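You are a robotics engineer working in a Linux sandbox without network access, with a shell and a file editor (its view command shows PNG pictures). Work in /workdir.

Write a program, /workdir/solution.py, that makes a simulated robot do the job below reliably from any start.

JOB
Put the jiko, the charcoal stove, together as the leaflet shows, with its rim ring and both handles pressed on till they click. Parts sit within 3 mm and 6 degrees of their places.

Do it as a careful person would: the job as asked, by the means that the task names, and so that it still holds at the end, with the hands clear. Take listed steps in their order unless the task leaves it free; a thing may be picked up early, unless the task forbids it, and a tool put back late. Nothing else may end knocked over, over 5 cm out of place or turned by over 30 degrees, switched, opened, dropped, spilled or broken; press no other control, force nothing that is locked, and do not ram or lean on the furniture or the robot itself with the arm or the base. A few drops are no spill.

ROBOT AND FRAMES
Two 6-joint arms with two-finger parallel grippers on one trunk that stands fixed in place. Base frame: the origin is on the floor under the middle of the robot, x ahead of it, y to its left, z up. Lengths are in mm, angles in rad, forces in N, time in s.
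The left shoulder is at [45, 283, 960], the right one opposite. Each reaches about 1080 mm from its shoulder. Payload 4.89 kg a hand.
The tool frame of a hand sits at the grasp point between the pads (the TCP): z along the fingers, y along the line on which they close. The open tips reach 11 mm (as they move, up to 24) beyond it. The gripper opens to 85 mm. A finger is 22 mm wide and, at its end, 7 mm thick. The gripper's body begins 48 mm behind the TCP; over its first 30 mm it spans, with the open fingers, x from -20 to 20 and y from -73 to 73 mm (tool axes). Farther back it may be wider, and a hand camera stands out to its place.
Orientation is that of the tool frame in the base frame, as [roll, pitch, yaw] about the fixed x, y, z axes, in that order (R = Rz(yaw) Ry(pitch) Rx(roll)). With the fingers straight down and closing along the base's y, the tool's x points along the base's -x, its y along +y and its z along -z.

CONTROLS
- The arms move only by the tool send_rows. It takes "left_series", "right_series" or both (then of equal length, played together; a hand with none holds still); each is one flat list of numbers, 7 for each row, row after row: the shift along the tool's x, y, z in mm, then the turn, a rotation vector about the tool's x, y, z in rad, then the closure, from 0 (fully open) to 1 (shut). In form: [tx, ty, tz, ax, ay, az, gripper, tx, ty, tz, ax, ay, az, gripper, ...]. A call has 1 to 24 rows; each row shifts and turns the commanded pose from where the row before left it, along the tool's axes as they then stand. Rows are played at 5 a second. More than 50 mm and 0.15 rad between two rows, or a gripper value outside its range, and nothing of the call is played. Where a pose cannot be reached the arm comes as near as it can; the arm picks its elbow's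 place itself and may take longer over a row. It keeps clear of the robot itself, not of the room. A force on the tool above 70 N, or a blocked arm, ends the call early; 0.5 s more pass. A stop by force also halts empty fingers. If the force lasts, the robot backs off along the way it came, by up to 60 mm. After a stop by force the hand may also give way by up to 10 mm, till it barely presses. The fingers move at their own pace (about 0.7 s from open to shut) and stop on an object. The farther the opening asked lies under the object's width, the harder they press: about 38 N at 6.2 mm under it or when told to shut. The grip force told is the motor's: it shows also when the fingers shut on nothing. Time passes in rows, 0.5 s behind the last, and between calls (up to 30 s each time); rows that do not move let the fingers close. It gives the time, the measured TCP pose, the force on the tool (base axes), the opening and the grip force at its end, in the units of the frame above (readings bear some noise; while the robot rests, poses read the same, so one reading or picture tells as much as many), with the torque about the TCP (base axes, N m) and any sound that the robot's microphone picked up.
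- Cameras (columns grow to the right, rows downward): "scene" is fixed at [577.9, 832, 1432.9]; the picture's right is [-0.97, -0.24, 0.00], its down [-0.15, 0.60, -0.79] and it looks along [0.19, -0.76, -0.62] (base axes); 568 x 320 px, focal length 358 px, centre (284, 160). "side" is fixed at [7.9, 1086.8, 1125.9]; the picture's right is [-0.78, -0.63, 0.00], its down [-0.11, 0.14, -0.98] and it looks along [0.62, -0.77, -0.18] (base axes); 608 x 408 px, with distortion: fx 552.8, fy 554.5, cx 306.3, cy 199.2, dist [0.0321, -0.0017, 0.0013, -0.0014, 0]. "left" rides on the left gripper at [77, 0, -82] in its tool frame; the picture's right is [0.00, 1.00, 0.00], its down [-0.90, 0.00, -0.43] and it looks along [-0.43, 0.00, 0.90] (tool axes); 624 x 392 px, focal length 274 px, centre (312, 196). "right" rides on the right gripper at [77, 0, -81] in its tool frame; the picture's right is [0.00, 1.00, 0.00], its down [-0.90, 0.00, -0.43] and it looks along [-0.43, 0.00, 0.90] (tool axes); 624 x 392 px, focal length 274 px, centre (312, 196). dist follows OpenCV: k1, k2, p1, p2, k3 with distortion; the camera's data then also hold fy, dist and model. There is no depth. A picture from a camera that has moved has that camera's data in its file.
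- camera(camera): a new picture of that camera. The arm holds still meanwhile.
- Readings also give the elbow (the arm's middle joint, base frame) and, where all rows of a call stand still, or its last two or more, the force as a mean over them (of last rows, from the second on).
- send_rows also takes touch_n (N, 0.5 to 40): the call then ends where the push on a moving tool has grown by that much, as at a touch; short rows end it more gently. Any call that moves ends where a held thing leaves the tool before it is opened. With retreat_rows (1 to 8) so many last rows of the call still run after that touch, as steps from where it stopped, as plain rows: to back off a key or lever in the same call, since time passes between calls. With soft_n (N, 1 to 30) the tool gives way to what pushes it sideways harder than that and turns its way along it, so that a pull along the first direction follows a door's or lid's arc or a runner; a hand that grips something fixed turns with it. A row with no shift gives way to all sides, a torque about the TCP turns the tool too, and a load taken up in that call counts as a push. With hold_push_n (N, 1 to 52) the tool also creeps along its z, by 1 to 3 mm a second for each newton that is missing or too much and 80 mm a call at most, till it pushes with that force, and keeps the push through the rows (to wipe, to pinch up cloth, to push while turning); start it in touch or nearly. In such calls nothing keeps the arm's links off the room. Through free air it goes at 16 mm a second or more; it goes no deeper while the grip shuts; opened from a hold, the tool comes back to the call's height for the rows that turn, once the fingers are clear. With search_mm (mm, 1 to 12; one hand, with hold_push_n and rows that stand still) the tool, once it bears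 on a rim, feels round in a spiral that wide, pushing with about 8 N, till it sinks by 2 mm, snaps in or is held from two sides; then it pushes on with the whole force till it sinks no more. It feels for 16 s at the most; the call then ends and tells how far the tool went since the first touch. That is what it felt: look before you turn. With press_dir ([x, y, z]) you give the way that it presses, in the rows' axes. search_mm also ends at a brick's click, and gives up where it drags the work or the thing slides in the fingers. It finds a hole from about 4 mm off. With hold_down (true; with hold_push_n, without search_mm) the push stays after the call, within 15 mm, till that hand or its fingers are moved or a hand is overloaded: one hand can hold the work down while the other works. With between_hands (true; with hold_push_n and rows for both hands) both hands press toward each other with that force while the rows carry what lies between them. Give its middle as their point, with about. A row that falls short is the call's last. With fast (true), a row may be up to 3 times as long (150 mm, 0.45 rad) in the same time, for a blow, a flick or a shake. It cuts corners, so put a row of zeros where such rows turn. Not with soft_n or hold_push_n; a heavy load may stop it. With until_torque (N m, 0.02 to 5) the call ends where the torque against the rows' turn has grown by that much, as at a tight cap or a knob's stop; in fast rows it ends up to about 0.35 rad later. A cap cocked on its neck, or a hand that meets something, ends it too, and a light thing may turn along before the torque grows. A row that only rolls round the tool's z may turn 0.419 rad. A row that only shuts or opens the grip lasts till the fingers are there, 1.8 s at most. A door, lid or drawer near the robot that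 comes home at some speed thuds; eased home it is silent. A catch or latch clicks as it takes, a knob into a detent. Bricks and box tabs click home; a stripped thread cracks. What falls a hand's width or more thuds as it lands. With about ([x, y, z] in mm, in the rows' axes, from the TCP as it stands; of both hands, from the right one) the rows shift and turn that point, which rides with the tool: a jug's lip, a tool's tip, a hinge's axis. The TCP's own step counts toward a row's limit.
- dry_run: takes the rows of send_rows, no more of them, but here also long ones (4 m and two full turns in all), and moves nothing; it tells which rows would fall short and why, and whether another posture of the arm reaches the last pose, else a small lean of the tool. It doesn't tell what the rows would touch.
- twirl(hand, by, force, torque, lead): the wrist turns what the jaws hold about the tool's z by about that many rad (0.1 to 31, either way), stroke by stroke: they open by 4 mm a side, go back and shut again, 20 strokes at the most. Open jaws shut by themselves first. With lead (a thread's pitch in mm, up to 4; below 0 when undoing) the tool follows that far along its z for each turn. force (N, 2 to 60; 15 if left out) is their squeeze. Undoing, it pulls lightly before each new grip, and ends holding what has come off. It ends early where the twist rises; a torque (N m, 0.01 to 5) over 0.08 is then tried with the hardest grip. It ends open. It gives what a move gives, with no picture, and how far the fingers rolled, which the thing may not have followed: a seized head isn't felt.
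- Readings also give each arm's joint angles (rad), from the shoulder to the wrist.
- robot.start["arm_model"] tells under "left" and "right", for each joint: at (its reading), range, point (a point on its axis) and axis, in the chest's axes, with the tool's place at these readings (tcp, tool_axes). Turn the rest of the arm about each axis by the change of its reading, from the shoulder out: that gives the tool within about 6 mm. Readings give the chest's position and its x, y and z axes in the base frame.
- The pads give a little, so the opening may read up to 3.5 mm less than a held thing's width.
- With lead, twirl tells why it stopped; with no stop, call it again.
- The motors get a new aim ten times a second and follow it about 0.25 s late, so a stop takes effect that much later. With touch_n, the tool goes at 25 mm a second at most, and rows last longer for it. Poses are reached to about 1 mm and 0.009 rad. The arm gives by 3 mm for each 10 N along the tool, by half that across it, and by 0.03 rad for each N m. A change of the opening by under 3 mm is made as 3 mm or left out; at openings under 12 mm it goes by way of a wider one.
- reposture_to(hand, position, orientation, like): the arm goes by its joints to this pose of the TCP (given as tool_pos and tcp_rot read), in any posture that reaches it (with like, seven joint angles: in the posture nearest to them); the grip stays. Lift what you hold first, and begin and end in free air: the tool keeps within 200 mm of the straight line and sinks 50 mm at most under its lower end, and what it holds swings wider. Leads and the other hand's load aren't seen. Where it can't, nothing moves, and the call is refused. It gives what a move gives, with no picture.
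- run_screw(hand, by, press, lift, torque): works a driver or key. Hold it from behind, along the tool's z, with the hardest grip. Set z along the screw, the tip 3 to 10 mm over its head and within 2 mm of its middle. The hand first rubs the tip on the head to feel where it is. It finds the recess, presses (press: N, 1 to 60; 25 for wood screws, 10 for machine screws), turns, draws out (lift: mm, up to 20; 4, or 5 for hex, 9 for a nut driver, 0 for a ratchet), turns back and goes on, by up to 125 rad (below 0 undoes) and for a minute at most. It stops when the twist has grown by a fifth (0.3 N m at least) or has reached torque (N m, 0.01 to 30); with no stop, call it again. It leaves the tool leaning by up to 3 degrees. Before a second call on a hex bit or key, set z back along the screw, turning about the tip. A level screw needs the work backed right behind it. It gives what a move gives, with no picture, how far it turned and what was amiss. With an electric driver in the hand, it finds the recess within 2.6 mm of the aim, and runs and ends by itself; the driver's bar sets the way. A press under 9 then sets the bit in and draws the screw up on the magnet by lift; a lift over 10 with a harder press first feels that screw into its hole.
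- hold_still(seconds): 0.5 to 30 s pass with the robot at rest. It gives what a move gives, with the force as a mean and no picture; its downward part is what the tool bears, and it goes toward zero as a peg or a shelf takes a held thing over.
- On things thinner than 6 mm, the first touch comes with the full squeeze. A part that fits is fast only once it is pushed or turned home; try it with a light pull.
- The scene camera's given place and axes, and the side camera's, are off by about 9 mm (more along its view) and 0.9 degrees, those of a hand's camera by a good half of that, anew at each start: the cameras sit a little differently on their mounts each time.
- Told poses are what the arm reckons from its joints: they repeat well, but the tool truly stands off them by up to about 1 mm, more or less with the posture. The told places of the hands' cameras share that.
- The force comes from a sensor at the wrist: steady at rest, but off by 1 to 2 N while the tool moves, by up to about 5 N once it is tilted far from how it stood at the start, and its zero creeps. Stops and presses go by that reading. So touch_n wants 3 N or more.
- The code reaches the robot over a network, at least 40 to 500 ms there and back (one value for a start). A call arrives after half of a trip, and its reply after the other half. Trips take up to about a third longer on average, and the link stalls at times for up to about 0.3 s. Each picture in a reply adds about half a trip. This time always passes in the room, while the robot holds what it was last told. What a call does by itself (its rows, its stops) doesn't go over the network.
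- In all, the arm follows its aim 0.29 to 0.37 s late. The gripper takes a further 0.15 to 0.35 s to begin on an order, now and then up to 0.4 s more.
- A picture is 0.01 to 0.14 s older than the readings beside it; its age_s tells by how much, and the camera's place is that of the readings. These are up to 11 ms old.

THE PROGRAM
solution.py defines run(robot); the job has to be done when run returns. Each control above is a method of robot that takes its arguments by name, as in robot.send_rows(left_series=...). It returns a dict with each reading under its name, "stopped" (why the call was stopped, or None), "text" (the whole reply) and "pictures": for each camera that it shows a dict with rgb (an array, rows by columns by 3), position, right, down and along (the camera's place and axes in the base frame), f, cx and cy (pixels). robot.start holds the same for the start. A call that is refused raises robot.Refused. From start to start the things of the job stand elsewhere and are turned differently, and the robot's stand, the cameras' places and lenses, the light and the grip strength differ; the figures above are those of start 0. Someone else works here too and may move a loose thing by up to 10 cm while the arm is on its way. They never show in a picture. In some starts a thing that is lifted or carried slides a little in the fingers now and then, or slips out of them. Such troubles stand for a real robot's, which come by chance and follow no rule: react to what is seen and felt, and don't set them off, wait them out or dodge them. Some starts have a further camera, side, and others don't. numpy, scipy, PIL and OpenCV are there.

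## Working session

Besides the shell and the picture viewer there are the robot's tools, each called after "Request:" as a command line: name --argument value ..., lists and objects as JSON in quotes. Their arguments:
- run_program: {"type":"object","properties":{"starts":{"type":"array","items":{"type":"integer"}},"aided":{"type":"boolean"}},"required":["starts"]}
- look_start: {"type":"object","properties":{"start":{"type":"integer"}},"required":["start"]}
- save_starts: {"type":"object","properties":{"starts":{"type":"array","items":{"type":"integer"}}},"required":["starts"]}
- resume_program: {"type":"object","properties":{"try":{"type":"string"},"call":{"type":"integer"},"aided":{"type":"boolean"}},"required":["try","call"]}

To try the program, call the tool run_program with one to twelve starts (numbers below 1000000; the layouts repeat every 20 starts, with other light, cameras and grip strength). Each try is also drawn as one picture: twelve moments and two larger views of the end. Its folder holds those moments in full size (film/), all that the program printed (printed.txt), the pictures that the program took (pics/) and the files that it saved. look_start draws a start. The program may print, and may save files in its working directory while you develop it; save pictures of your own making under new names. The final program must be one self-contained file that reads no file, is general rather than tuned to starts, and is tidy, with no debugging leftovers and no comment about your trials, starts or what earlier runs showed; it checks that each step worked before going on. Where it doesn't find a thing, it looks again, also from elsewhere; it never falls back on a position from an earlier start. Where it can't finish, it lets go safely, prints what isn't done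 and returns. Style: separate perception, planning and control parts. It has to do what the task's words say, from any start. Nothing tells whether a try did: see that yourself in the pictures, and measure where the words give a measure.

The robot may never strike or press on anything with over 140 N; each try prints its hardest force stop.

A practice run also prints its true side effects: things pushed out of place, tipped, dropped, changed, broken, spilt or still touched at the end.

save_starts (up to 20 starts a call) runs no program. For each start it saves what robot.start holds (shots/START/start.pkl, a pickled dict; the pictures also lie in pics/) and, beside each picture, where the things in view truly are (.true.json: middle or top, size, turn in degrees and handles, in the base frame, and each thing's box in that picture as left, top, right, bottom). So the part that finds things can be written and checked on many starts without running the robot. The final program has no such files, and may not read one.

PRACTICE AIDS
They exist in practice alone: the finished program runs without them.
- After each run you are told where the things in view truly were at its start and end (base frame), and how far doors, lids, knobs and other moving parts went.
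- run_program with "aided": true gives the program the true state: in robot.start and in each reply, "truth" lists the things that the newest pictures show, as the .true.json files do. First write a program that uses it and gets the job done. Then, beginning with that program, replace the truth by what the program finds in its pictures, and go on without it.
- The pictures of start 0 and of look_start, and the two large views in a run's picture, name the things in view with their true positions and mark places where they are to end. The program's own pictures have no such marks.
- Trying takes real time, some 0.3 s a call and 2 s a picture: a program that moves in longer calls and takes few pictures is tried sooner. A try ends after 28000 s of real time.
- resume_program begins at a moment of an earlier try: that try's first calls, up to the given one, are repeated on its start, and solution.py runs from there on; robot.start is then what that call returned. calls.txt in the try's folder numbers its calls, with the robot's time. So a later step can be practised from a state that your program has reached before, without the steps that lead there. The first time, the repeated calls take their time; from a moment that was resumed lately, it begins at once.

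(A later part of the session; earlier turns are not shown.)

View /workdir/m.png

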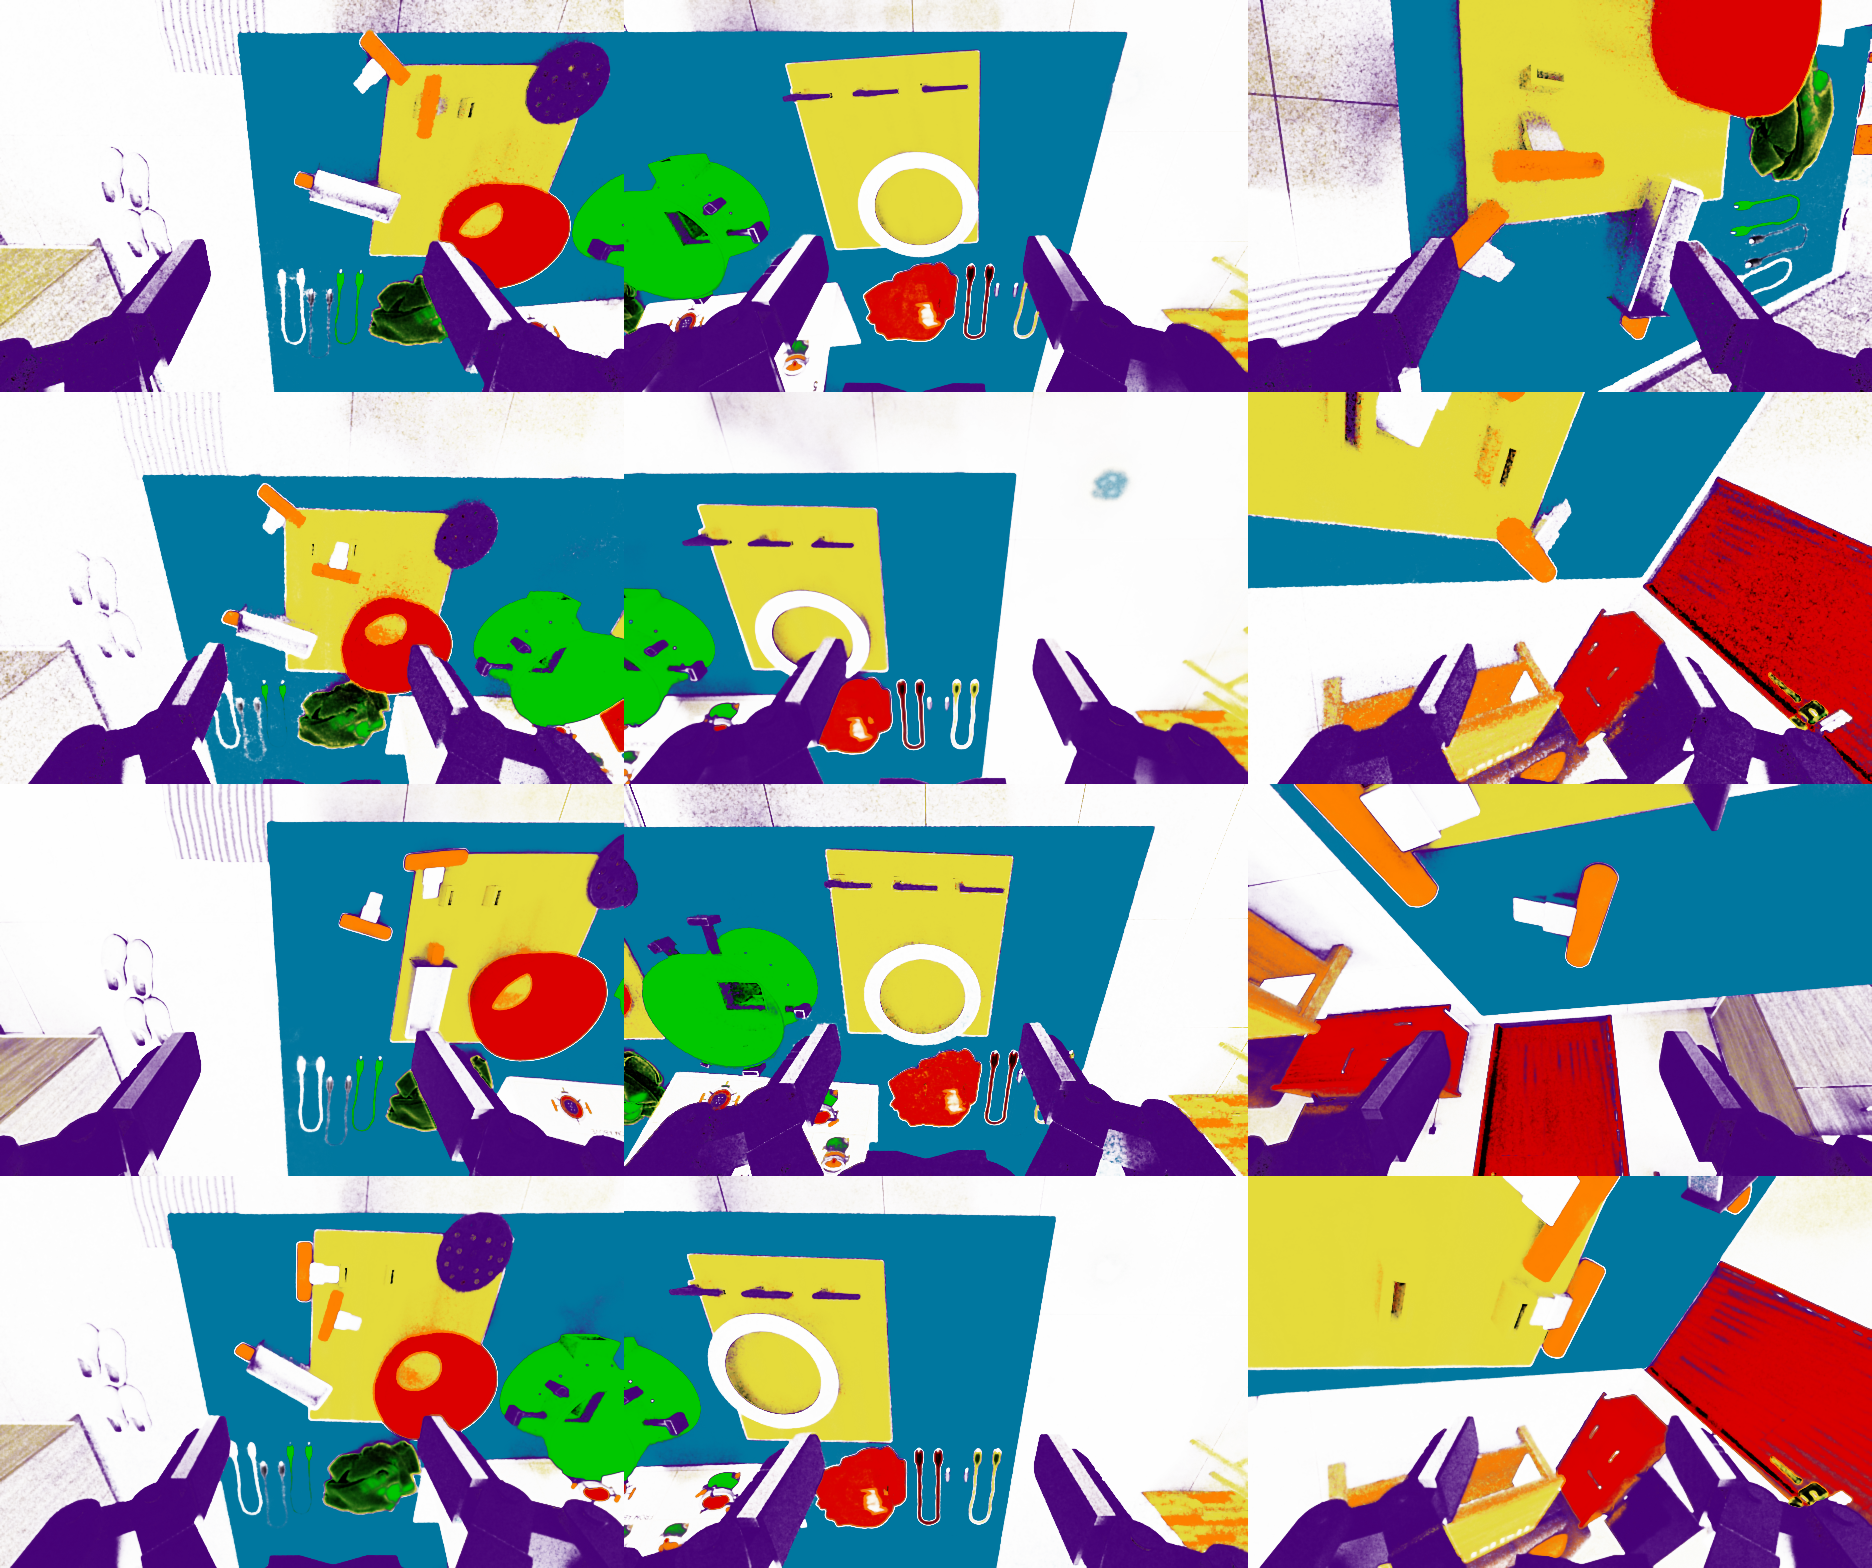

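```bash
cd /workdir; ls; ls src dev runs | head -100; wc -l src/*.py dev/*.py; cat src/00_header.py src/10_geometry.py
```

```text
dev
leaf0_big.png
leaf1_big.png
m.png
m1.png
m2.png
ov.py
ov0.png
ov1.png
pics
runs
shots
solution.py
src
start0
t1.png
t2.png
t3.png
t4.png
t5.png
t6.png
dev:
C.pkl
F.pkl
P.pkl
P2.pkl
ba.py
base.py
colfit.py
collect.py
colours.pkl
data.py
e1.py
e2.py
e3.py
e4.py
e5.py
e6.py
e7.py
fake0.py
g1.py
g2.py
g3.py
g4.py
g5.py
g6.py
geofit.py
head.py
label.py
lib.py
mont.py

runs:
002_start0
003_start1
004_start1
005_start1
006_start1
007_start1
008_start1
009_start1
010_start10
010_start13
010_start14
010_start2
011_start103
011_start104
011_start105
011_start106
011_start107
011_start108
011_start109
011_start112
011_start115
011_start116
011_start117
011_start119

src:
00_header.py
10_geometry.py
20_parts.py
30_robot_model.py
40_perception.py
50_planning.py
60_control.py
   22 src/00_header.py
  313 src/10_geometry.py
   87 src/20_parts.py
  127 src/30_robot_model.py
  301 src/40_perception.py
  130 src/50_planning.py
   76 src/60_control.py
   29 dev/ba.py
   74 dev/base.py
   22 dev/colfit.py
   51 dev/collect.py
    6 dev/data.py
   14 dev/e1.py
   37 dev/e2.py
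   41 dev/e3.py
   25 dev/e4.py
   51 dev/e5.py
   16 dev/e6.py
   25 dev/e7.py
   20 dev/fake0.py
   15 dev/g1.py
   23 dev/g2.py
    8 dev/g3.py
   15 dev/g4.py
   20 dev/g5.py
   21 dev/g6.py
   93 dev/geofit.py
    5 dev/head.py
   46 dev/label.py
   34 dev/lib.py
   19 dev/mont.py
 1766 total
"""Puts the jiko together: ash pan, clay liner, grate, rim ring, three pot rests, two handles.

The parts are found and measured with the two hand cameras by fitting their shapes to the
pictures. Each part is gripped, measured again in the hand together with the stove's body,
eased into its place by touch and then checked by eye.

Sections: geometry, the parts, the robot, perception, planning, control, the job.
Lengths are in mm, forces in N; angles are in degrees unless they are joint angles.
"""
import functools
import itertools

import cv2
import numpy as np
from scipy import ndimage
from scipy.spatial.transform import Rotation


class Setback(Exception):
    """An attempt did not work out; the step may be tried again."""


# =====================================================================================
# Geometry: poses (4 x 4 matrices, mm) and solids
# =====================================================================================

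X, Y, Z = np.eye(3)


def unit(v):
    v = np.asarray(v, float)
    return v / np.maximum(np.linalg.norm(v, axis=-1, keepdims=True), 1e-12)


def pose(position=(0, 0, 0), rotation=None):
    t = np.eye(4)
    t[:3, 3] = position
    if rotation is not None:
        t[:3, :3] = rotation
    return t


def shift(x=0.0, y=0.0, z=0.0):
    return pose((x, y, z))


def turn(axis, degrees):
    return pose(rotation=cv2.Rodrigues(unit(axis) * np.radians(degrees))[0])


def twist(v):
    """The pose of a shift (mm) and a rotation vector (rad), given as six numbers."""
    return pose(v[:3], cv2.Rodrigues(np.asarray(v[3:], float))[0])


def untwist(t):
    return np.r_[t[:3, 3], Rotation.from_matrix(t[:3, :3]).as_rotvec()]


def frame(position, z, x):
    """The pose with this z axis whose x axis is as near to x as it can be."""
    z = unit(z)
    x = unit(np.asarray(x, float) - z * np.dot(x, z))
    return pose(position, np.column_stack([x, np.cross(z, x), z]))


def inv(t):
    return pose(-t[:3, :3].T @ t[:3, 3], t[:3, :3].T)


def apply(t, points):
    return np.asarray(points, float) @ t[:3, :3].T + t[:3, 3]


def apply_each(poses, points):
    """The points as each of several poses puts them: an array poses by points by 3."""
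    return points @ poses[:, :3, :3].transpose(0, 2, 1) + poses[:, None, :3, 3]


def heading(degrees):
    return np.array([np.cos(np.radians(degrees)), np.sin(np.radians(degrees)), 0.0])


def bearing(v):
    return np.degrees(np.arctan2(v[1], v[0]))


def wrap(degrees):
    return (degrees + 180.0) % 360.0 - 180.0


def angle_between(a, b):
    return np.degrees(np.arccos(np.clip(np.dot(unit(a), unit(b)), -1, 1)))


def gap(a, b):
    """How far two poses are apart: (mm, degrees)."""
    d = untwist(inv(a) @ b)
    return np.linalg.norm(d[:3]), np.degrees(np.linalg.norm(d[3:]))


def blend(a, b, s):
    return a @ twist(untwist(inv(a) @ b) * s)


def along_line(a, b, spacing):
    n = max(1, int(np.linalg.norm(b - a) / spacing + 0.4))
    points = a + np.outer((np.arange(n) + 0.5) / n, b - a)
    return points, np.tile(unit(b - a), (n, 1))


class Solid:
    """A solid made from a plane outline (one or more closed loops), placed in its part."""

    def __init__(self, loops, place, tint):
        loops = [np.asarray(loop, float) for loop in loops]
        self.a = np.concatenate(loops)
        self.b = np.concatenate([np.roll(loop, -1, axis=0) for loop in loops])
        self.place = np.eye(4) if place is None else place
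        self.back = inv(self.place)
        self.tint = tint

    def encloses(self, q):
        a, b = self.a, self.b
        rise = np.where(b[:, 1] == a[:, 1], 1e-9, b[:, 1] - a[:, 1])
        spans = (a[:, 1] > q[:, 1:]) != (b[:, 1] > q[:, 1:])
        left = q[:, :1] < a[:, 0] + (q[:, 1:] - a[:, 1]) * (b[:, 0] - a[:, 0]) / rise
        return (spans & left).sum(axis=1) % 2 == 1

    def outline_distance(self, q):
        side = self.b - self.a
        offset = q[:, None] - self.a
        s = np.clip((offset * side).sum(axis=2) / (side * side).sum(axis=1), 0, 1)
        d = np.sqrt(((offset - s[..., None] * side) ** 2).sum(axis=2).min(axis=1))
        return np.where(self.encloses(q), -d, d)

    def outline_points(self, spacing):
        """Points along the outline and its outward normals there."""
        points, tangents = map(np.concatenate, zip(*(along_line(a, b, spacing) for a, b in zip(self.a, self.b))))
        normals = tangents[:, ::-1] * [1, -1]
        normals[self.encloses(points + 0.02 * normals)] *= -1
        return points, normals


class Prism(Solid):
    """An outline in x, y drawn out along z."""

    def __init__(self, loops, z0, z1, place=None, tint=None):
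        super().__init__(loops, place, tint)
        self.z0, self.z1 = z0, z1
        self.low, self.high = np.r_[self.a.min(axis=0), z0], np.r_[self.a.max(axis=0), z1]

    def edges(self, eye, spacing):
        lines = []
        for a, b in zip(self.a, self.b):
            lines += [(np.r_[a, z], np.r_[b, z]) for z in (self.z0, self.z1)]
            lines.append((np.r_[a, self.z0], np.r_[a, self.z1]))
        return [along_line(a, b, spacing) for a, b in lines]

    def skin(self, spacing):
        rim, normals = self.outline_points(spacing)
        xs, ys, zs = (along_line(self.low, self.high, spacing * np.linalg.norm(self.high - self.low) / size)[0][:, i]
                      for i, size in enumerate(self.high - self.low))
        cap = np.array(list(itertools.product(xs, ys)))
        cap = cap[self.encloses(cap)]
        sides = [(np.insert(rim, 2, z, axis=1), np.insert(normals, 2, 0, axis=1)) for z in zs]
        return sides + [(np.insert(cap, 2, z, axis=1), np.tile(n, (len(cap), 1))) for z, n in ((self.z0, -Z), (self.z1, Z))]

    def first_hit(self, eye, rays):
        side, offset = self.b - self.a, self.a - eye[:2]
        det = rays[:, :1] * side[:, 1] - rays[:, 1:2] * side[:, 0]
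        det = np.where(np.abs(det) < 1e-12, 1e-12, det)
        t = (offset[:, 0] * side[:, 1] - offset[:, 1] * side[:, 0]) / det
        s = (offset[:, 0] * rays[:, 1:2] - offset[:, 1] * rays[:, :1]) / det
        z = eye[2] + t * rays[:, 2:]
        first = np.where((t > 0) & (s >= 0) & (s <= 1) & (z >= self.z0) & (z <= self.z1), t, np.inf).min(axis=1)
        for level in (self.z0, self.z1):
            t = (level - eye[2]) / np.where(np.abs(rays[:, 2]) < 1e-12, 1e-12, rays[:, 2])
            hit = (t > 0) & self.encloses(eye[:2] + t[:, None] * rays[:, :2])
            first = np.minimum(first, np.where(hit, t, np.inf))
        return first

    def distance(self, p):
        d = self.outline_distance(p[:, :2])
        h = np.maximum(self.z0 - p[:, 2], p[:, 2] - self.z1)
        return np.minimum(np.maximum(d, h), 0) + np.hypot(np.maximum(d, 0), np.maximum(h, 0))


class Lathe(Solid):
    """An outline in radius, z turned about z."""

    def __init__(self, profile, place=None, tint=None):
        super().__init__([profile], place, tint)
        radius = self.a[:, 0].max()
        self.low = np.array([-radius, -radius, self.a[:, 1].min()])
        self.high = np.array([radius, radius, self.a[:, 1].max()])

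    def edges(self, eye, spacing):
        found = []
        for (r0, z0), (r1, z1) in zip(self.a, self.b):
            if r0 <= 0:
                continue
            phi = np.linspace(0, 2 * np.pi, max(8, int(2 * np.pi * r0 / spacing)), endpoint=False)
            c, s = np.cos(phi), np.sin(phi)
            found.append((np.column_stack([r0 * c, r0 * s, np.full_like(c, z0)]), np.column_stack([-s, c, 0 * c])))
            if r1 > 0 and abs(z1 - z0) > 3:
                grazing = (r0 + (r1 - r0) * (eye[2] - z0) / (z1 - z0)) / max(np.hypot(eye[0], eye[1]), 1e-9)
                if abs(grazing) < 1:
                    for sign in (-1, 1):
                        out = heading(bearing(eye) + sign * np.degrees(np.arccos(grazing)))
                        found.append(along_line(out * r0 + Z * z0, out * r1 + Z * z1, spacing))
        return found

    def skin(self, spacing):
        found = []
        for (r, z), (outward, upward) in zip(*self.outline_points(spacing)):
            if r >= 0:
                phi = np.linspace(0, 2 * np.pi, max(1, round(2 * np.pi * r / spacing)), endpoint=False)
                out = np.column_stack([np.cos(phi), np.sin(phi), 0 * phi])
                found.append((r * out + z * Z, outward * out + upward * Z))
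        return found

    def first_hit(self, eye, rays):
        first = np.full(len(rays), np.inf)
        flat = rays[:, 0] ** 2 + rays[:, 1] ** 2
        mixed = rays[:, :2] @ eye[:2]
        start = eye[:2] @ eye[:2]
        for (r0, z0), (r1, z1) in zip(self.a, self.b):
            if abs(z1 - z0) < 1e-6:
                t = (z0 - eye[2]) / np.where(np.abs(rays[:, 2]) < 1e-12, 1e-12, rays[:, 2])
                r2 = flat * t * t + 2 * mixed * t + start
                hit = (t > 0) & (r2 >= min(r0, r1) ** 2) & (r2 <= max(r0, r1) ** 2)
                first = np.minimum(first, np.where(hit, t, np.inf))
            elif r0 + r1 > 0:
                slope = (r1 - r0) / (z1 - z0)
                r, dr = r0 + slope * (eye[2] - z0), slope * rays[:, 2]
                qa, qb, qc = flat - dr * dr, mixed - r * dr, start - r * r
                qa = np.where(np.abs(qa) < 1e-12, 1e-12, qa)
                square = qb * qb - qa * qc
                for sign in (-1, 1):
                    t = (-qb + sign * np.sqrt(np.maximum(square, 0))) / qa
                    z = eye[2] + t * rays[:, 2]
                    hit = (square > 1e-3 * np.abs(qa)) & (t > 0) & (z >= min(z0, z1)) & (z <= max(z0, z1))
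                    first = np.minimum(first, np.where(hit, t, np.inf))
        return first

    def distance(self, p):
        return self.outline_distance(np.column_stack([np.hypot(p[:, 0], p[:, 1]), p[:, 2]]))


def rectangle(x0, x1, y0, y1):
    return [(x0, y0), (x1, y0), (x1, y1), (x0, y1)]


def centred(width, length):
    return rectangle(-width / 2, width / 2, -length / 2, length / 2)


def box(x0, x1, y0, y1, z0, z1, place=None, tint=None):
    return Prism([rectangle(x0, x1, y0, y1)], z0, z1, place, tint)


def rod(radius, z0, z1, place=None, tint=None):
    return Lathe([(-radius, z0), (radius, z0), (radius, z1), (-radius, z1)], place, tint)


def sleeve(outer, inner, z0, z1, place=None, tint=None):
    return Prism([centred(*outer), centred(*inner)], z0, z1, place, tint)


def strip(a, b, thickness):
    """The outline of a bar from one plane point to another."""
    along = unit(np.subtract(b, a)) * thickness / 2
    across = along[::-1] * [1, -1]
    return [a - along + across, b + along + across, b + along - across, a - along - across]


class Shape:
    """A rigid thing: a union of solids."""

    def __init__(self, *solids):
        self.solids = solids
        corners = np.concatenate([apply(s.place, list(itertools.product(*zip(s.low, s.high)))) for s in solids])
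        self.low, self.high = corners.min(axis=0), corners.max(axis=0)
        self.middle = (self.low + self.high) / 2
        self.radius = np.linalg.norm(self.high - self.low) / 2

    def edges(self, eye, spacing):
        """Points and directions of all creases and of the outline as seen from the eye."""
        points, tangents = [], []
        for solid in self.solids:
            for p, t in solid.edges(apply(solid.back, eye), spacing):
                points.append(apply(solid.place, p))
                tangents.append(t @ solid.place[:3, :3].T)
        return np.concatenate(points), np.concatenate(tangents)

    @functools.lru_cache(maxsize=200)
    def skin(self, spacing):
        """Points all over the surface, the normals there and the solids that they lie on."""
        points, normals, which = [], [], []
        for i, solid in enumerate(self.solids):
            for p, n in solid.skin(spacing):
                points.append(apply(solid.place, p))
                normals.append(n @ solid.place[:3, :3].T)
                which.append(np.full(len(p), i))
        points, normals, which = map(np.concatenate, (points, normals, which))
        outside = self.distance(points + 0.3 * normals) > 0
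        return points[outside], normals[outside], which[outside]

    def cast(self, eye, rays):
        """For unit rays from the eye: the distance to the first hit and the solid hit (-1: none)."""
        first, which = np.full(len(rays), np.inf), np.full(len(rays), -1)
        for i, solid in enumerate(self.solids):
            start, local = apply(solid.back, eye), rays @ solid.place[:3, :3]
            to_middle = (solid.low + solid.high) / 2 - start
            near = np.flatnonzero(to_middle @ to_middle - (local @ to_middle) ** 2
                                  <= ((solid.high - solid.low) ** 2).sum() / 4)
            if len(near):
                t = solid.first_hit(start, local[near])
                nearer = t < first[near]
                first[near[nearer]], which[near[nearer]] = t[nearer], i
        return first, which

    def distance(self, points, far=30.0):
        """Signed distance of points from the surface; `far` for all that are farther away."""
        d = np.full(len(points), far)
        for solid in self.solids:
            p = apply(solid.back, points)
            near = np.flatnonzero(((p > solid.low - far) & (p < solid.high + far)).all(axis=1))
            if len(near):
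                d[near] = np.minimum(d[near], solid.distance(p[near]))
        return d
```

```bash
cd /workdir; cat src/20_parts.py src/30_robot_model.py
```

```text
# =====================================================================================
# The parts: their shapes, their places on the stove and the ways to grip them
# =====================================================================================

# The body's frame: on its axis at table level, the mouth toward -y, the handles along x.
REST_SOCKETS = [turn(Z, azimuth) @ shift(111.0) for azimuth in (90, 210, 330)]
HANDLE_SOCKETS = [turn(Z, azimuth) @ shift(128.2) for azimuth in (0, 180)]
STANDING = turn(X, 90)  # stands an outline in x, y up into x, z
BOARD_THICKNESS = 9.0

BODY_SHAPE = Shape(
    Lathe([(0, 0), (95, 0), (70, 59.5), (93, 118), (90, 118), (67, 59.5), (0, 59.5)], tint="green"),
    Prism([rectangle(-30, 30, 0, 40), rectangle(-27.1, 27.1, 4.6, 37.5)], 70, 105, STANDING, "green"),
    box(-26.6, 26.6, -33.7, 33.7, 59.4, 59.6),
    *[sleeve((14.6, 14.6), (10.4, 10.4), 84.8, 107.7, place, "black") for place in REST_SOCKETS],
    *[box(-29, -7.3, -3.9, 3.9, 88, 99, place, "black") for place in REST_SOCKETS],
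    *[sleeve((10.8, 26.6), (6.4, 23), 71.8, 94.7, place, "black") for place in HANDLE_SOCKETS],
    *[box(-51, -5.4, -3.9, 3.9, 76.3, 87.4, place, "black") for place in HANDLE_SOCKETS])
PAN_SHAPE = Shape(
    Prism([rectangle(-25.8, 25.8, 0, 136), rectangle(-23.6, 23.6, 0.01, 134)], 1, 27, tint="steel"),
    box(-23.6, 23.6, 0, 134, 1, 3, tint="steel"),
    box(-33, 33, -3, 0, 0, 38),
    box(-6.3, 6.3, -30, -3, 7.5, 29, tint="wood"))
LINER_SHAPE = Shape(Lathe([(75.3, 75), (87.5, 75), (64, 0), (40, 0), (40, 11.6), (55.7, 11.6)], tint="clay"))
GRATE_SHAPE = Shape(Lathe([(0, 0), (53, 0), (53, 5.7), (7, 5.7), (7, 30), (0, 30)], tint="black"))
RING_SHAPE = Shape(Lathe([(73.5, 28), (97.5, 28), (97.5, 0), (94.5, 0), (94.5, 25), (73.5, 25)], tint="steel"))
REST_SHAPE = Shape(Prism([[(-4, 0), (4, 0), (4, 65), (-56, 65), (-56, 50.6), (-4, 50.6)]], -4, 4, STANDING, "black"))
HANDLE_SHAPE = Shape(
    rod(10, -39.5, 39.5, STANDING, "wood"),
    box(-3.9, 3.9, -13.1, 13.1, -30, -9, tint="steel"),
    box(-1.7, 1.7, -10.3, 10.3, -52, -30, tint="steel"))
LINER_BOARD_SHAPE = Shape(
    box(-140, 140, -160, 160, 0, BOARD_THICKNESS, tint="board"),
    *[sleeve((13, 30), (6.4, 23), BOARD_THICKNESS, 33, shift(x, -105), "board") for x in (30, 95)])
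RIM_BOARD_SHAPE = Shape(
    box(-135, 135, -160, 160, 0, BOARD_THICKNESS, tint="board"),
    *[sleeve((17, 17), (10.4, 10.4), BOARD_THICKNESS, 33, shift(x, -120), "board") for x in (-57, 30, 117)])


class Kind:
    """What is known of a sort of thing.

    resting: the ways it can lie, each a pose over the surface that bears it;
    turns: changes of pose after which it looks much the same;
    is_round: whether turning it about its z changes nothing.
    """

    def __init__(self, name, shape, resting, turns=(), is_round=False):
        self.name, self.shape, self.is_round = name, shape, is_round
        self.resting = [shift(z=-apply(way, shape.skin(4)[0])[:, 2].min()) @ way for way in resting]
        self.turns = list(turns)


class Thing:
    """One thing of some kind, where it is believed to be."""

    def __init__(self, kind, place):
        self.kind, self.pose = kind, place
        self.seat = None  # its place in the body's frame, once it is there

    @property
    def middle(self):
        return apply(self.pose, self.kind.shape.middle)

    def points(self, count=40):
        points = self.kind.shape.skin(self.kind.shape.radius / 9)[0]
        return apply(self.pose, points[::max(1, len(points) // count)])


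def about(point, rotation):
    return pose(point) @ rotation @ pose(-np.asarray(point, float))


UPRIGHT, OVER = np.eye(4), turn(X, 180)
BODY = Kind("body", BODY_SHAPE, [UPRIGHT], [turn(Z, a) for a in range(10, 360, 10)])
PAN = Kind("ash pan", PAN_SHAPE, [turn(Y, a) for a in (0, 90, 180, 270)],
           [about((0, 68, 14), t) for t in (turn(Z, 180), turn(Y, 90), turn(Y, 180), turn(Y, 270))])
LINER = Kind("clay liner", LINER_SHAPE, [UPRIGHT, OVER, turn(X, 72.5)], is_round=True)
GRATE = Kind("grate", GRATE_SHAPE, [UPRIGHT, turn(X, 152)], [about((0, 0, 3), OVER)], is_round=True)
RING = Kind("rim ring", RING_SHAPE, [UPRIGHT, OVER], [about((0, 0, 14), OVER)], is_round=True)
REST = Kind("pot rest", REST_SHAPE, [UPRIGHT, turn(X, 90), turn(X, -90)],
            [about((-26, 0, 58), turn(Z, 180)), about((0, 0, 58), turn((1, 0, 1), 180))])
HANDLE = Kind("handle", HANDLE_SHAPE, [turn(Y, a) for a in (0, 50, 81)], [turn(Y, a) for a in range(15, 360, 15)])
BOARDS = [Kind(name, shape, [UPRIGHT], [turn(Z, a) for a in (90, 180, 270)])
          for name, shape in (("liner board", LINER_BOARD_SHAPE), ("rim board", RIM_BOARD_SHAPE))]


# =====================================================================================
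# The robot: shape of a hand, kinematics of an arm
# =====================================================================================

DOWN = np.diag([-1.0, 1.0, -1.0])  # the tool's axes with the fingers straight down
FULL_OPENING = 85.3
ACROSS_HAND = pose(rotation=np.column_stack([Y, Z, X]))


def finger_joint(width):
    """Where a finger is hinged to its link, as (y, z) of the tool."""
    out = 37.0 - (FULL_OPENING - width) / 2
    return np.array([13.2 + out, np.sqrt(57.5 ** 2 - out ** 2) - 77.5])


def finger_reach(width):
    """How far the finger tips reach beyond the TCP."""
    return finger_joint(width)[1] + 44.5


@functools.lru_cache(maxsize=100)
def hand_shape(width):
    """The gripper, at an opening in whole mm, with its camera."""
    root, joint = np.array([13.2, -77.5]), finger_joint(width)
    swing = turn(Z, bearing(joint - root) - bearing((37.0, 44.0)))[:2, :2]
    crank = np.array([30.6, -83.5])
    elbow = crank + swing @ [31.5, -3.8]
    pieces = [(joint + rectangle(-7.4, -0.4, 7, 44.5), 11),
              (joint + [(-5, 7), (-0.4, 34), (3, 28), (7, 9), (22, -1), (22, -11), (-5, -5)], 11),
              (strip(root, joint, 12), 19.5),
              (strip(joint + [18, -6.5], elbow, 11), 9),
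              (strip(crank, elbow, 13), 11)]
    fingers = [Prism([np.array(outline) * [side, 1]], -half, half, ACROSS_HAND)
               for outline, half in pieces for side in (1, -1)]
    return Shape(*fingers, box(-30, 30, -43, 43, -110, -65), rod(39, -190, -105),
                 box(-14, 14, -24, 24, -30, -3, shift(77, 0, -81.6) @ turn(Y, -25.5)), box(35, 85, -14, 14, -145, -105))


@functools.lru_cache(maxsize=100)
def hand_points(width):
    """Points on the hand's surface, densest at the finger tips."""
    solids = hand_shape(width).solids
    return np.concatenate([Shape(*solids[:2]).edges(Z, 5)[0], Shape(*solids[:4]).skin(7)[0],
                           Shape(*solids[4:10]).skin(11)[0], Shape(*solids[10:]).skin(17)[0]])


class Arm:
    """An arm's kinematics and its latest readings. The left arm is the right one mirrored."""

    SHOULDER = np.array([60.0, -420.0, 960.0])
    UPPER, FORE, ASIDE, WRIST, HAND = 425.0, 392.0, 134.0, 100.0, 242.0
    # Comfortable ranges of: trunk joint, shoulder, elbow, and the tool's pitch, sway and spin.
    LOWEST = np.array([-1.2, -1.0, 0.3, -1.6, -1.15, -2.95])
    HIGHEST = np.array([1.2, 1.8, 2.5, 1.0, 1.15, 2.95])

    def __init__(self, side):
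        self.side = side
        self.outward = 1.0 if side == "left" else -1.0
        self.mirror = np.diag([1.0, -self.outward, 1.0, 1.0])
        self.pose = np.eye(4)
        self.width = FULL_OPENING
        self.force = np.zeros(3)
        self.closure = 0.0
        self.mount = np.eye(4)  # the camera in the tool's frame
        self.table_colour = None  # as this camera sees it
        self.load = None  # the thing in the hand
        self.hold = None  # its pose in the tool's frame

    def angles(self, poses):
        """The six angles named above for each tool pose; out of reach, the elbow's is below zero."""
        t = self.mirror @ np.reshape(poses, (-1, 4, 4)) @ self.mirror
        wrist = t[:, :3, 3] - self.HAND * t[:, :3, 2] - self.SHOULDER
        ahead = np.sqrt(np.maximum(wrist[:, 0] ** 2 + wrist[:, 1] ** 2 - self.ASIDE ** 2, 1))
        trunk = np.arctan2(wrist[:, 1], wrist[:, 0]) - np.arctan2(self.ASIDE, ahead)
        local = Rotation.from_rotvec(np.outer(-trunk, Z)).as_matrix() @ t[:, :3, :3] @ DOWN
        pitch = np.arctan2(local[:, 0, 2], local[:, 2, 2])
        sway = -np.arcsin(np.clip(local[:, 1, 2], -1, 1))
        spin = np.arctan2(local[:, 1, 0], local[:, 1, 1])
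        u, v = ahead - self.WRIST * np.cos(pitch), wrist[:, 2] + self.WRIST * np.sin(pitch)
        c = (u * u + v * v - self.UPPER ** 2 - self.FORE ** 2) / (2 * self.UPPER * self.FORE)
        elbow = np.where(c < 1, np.arccos(np.clip(c, -1, 1)), 1 - c)
        shoulder = np.arctan2(u, v) - np.arctan2(self.FORE * np.sin(elbow), self.UPPER + self.FORE * np.cos(elbow))
        return np.column_stack([trunk, shoulder, elbow, pitch, sway, spin])

    def slack(self, poses):
        """How far (rad) each pose stays inside the comfortable ranges; below zero if outside."""
        q = self.angles(poses)
        return np.minimum(q - self.LOWEST, self.HIGHEST - q).min(axis=1)

    def coordinates(self, poses):
        """Position, pitch, sway and spin: a straight line in these never winds up the wrist."""
        return np.column_stack([np.reshape(poses, (-1, 4, 4))[:, :3, 3], self.angles(poses)[:, 3:]])

    def tool_poses(self, coordinates):
        local = Rotation.from_euler("YXZ", coordinates[:, 3:]).as_matrix()
        position = coordinates[:, :3] * self.mirror.diagonal()[:3]
        x, y, _ = (position - self.SHOULDER).T
        trunk = np.arctan2(y, x) - np.arcsin(np.clip((self.ASIDE - self.HAND * local[:, 1, 2]) / np.hypot(x, y), -1, 1))
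        t = np.tile(np.eye(4), (len(local), 1, 1))
        t[:, :3, :3] = Rotation.from_rotvec(np.outer(trunk, Z)).as_matrix() @ local @ DOWN
        t[:, :3, 3] = position
        return self.mirror @ t @ self.mirror

    def links(self, poses):
        """The links behind the hand as (one end, other end, radius), for each tool pose."""
        t = self.mirror @ np.reshape(poses, (-1, 4, 4)) @ self.mirror
        trunk, shoulder, _, pitch = self.angles(poses)[:, :4, None].transpose(1, 0, 2)
        ahead, aside = np.cos(trunk) * X + np.sin(trunk) * Y, np.cos(trunk) * Y - np.sin(trunk) * X
        fingers, forward = t[:, :3, 2], np.cos(pitch) * ahead - np.sin(pitch) * Z
        elbow = self.SHOULDER + self.UPPER * (np.sin(shoulder) * ahead + np.cos(shoulder) * Z)
        third = t[:, :3, 3] - self.HAND * fingers
        second = third - self.WRIST * forward
        first = second - 127 * aside
        links = [(self.SHOULDER + 138 * aside, elbow + 138 * aside, 58), (elbow + 200 * aside, elbow - 50 * aside, 62),
                 (elbow + 7 * aside, first, 45), (first - 55 * aside, second, 43),
                 (second - 55 * forward, third, 43), (third - 55 * fingers, third + 55 * fingers, 42)]
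        flip = self.mirror.diagonal()[:3]
        return [(a * flip, b * flip, radius) for a, b, radius in links]

    def shapes(self, tool=None, width=None):
        """Hand and links as (shape, pose), where they are or as they would be."""
        tool = self.pose if tool is None else tool
        rods = [rod(radius, 0, np.linalg.norm(b[0] - a[0]), frame(a[0], b[0] - a[0], [0.3, 0.5, 0.8]))
                for a, b, radius in self.links(tool)]
        return [(hand_shape(round(self.width if width is None else width)), tool), (Shape(*rods), np.eye(4))]
```

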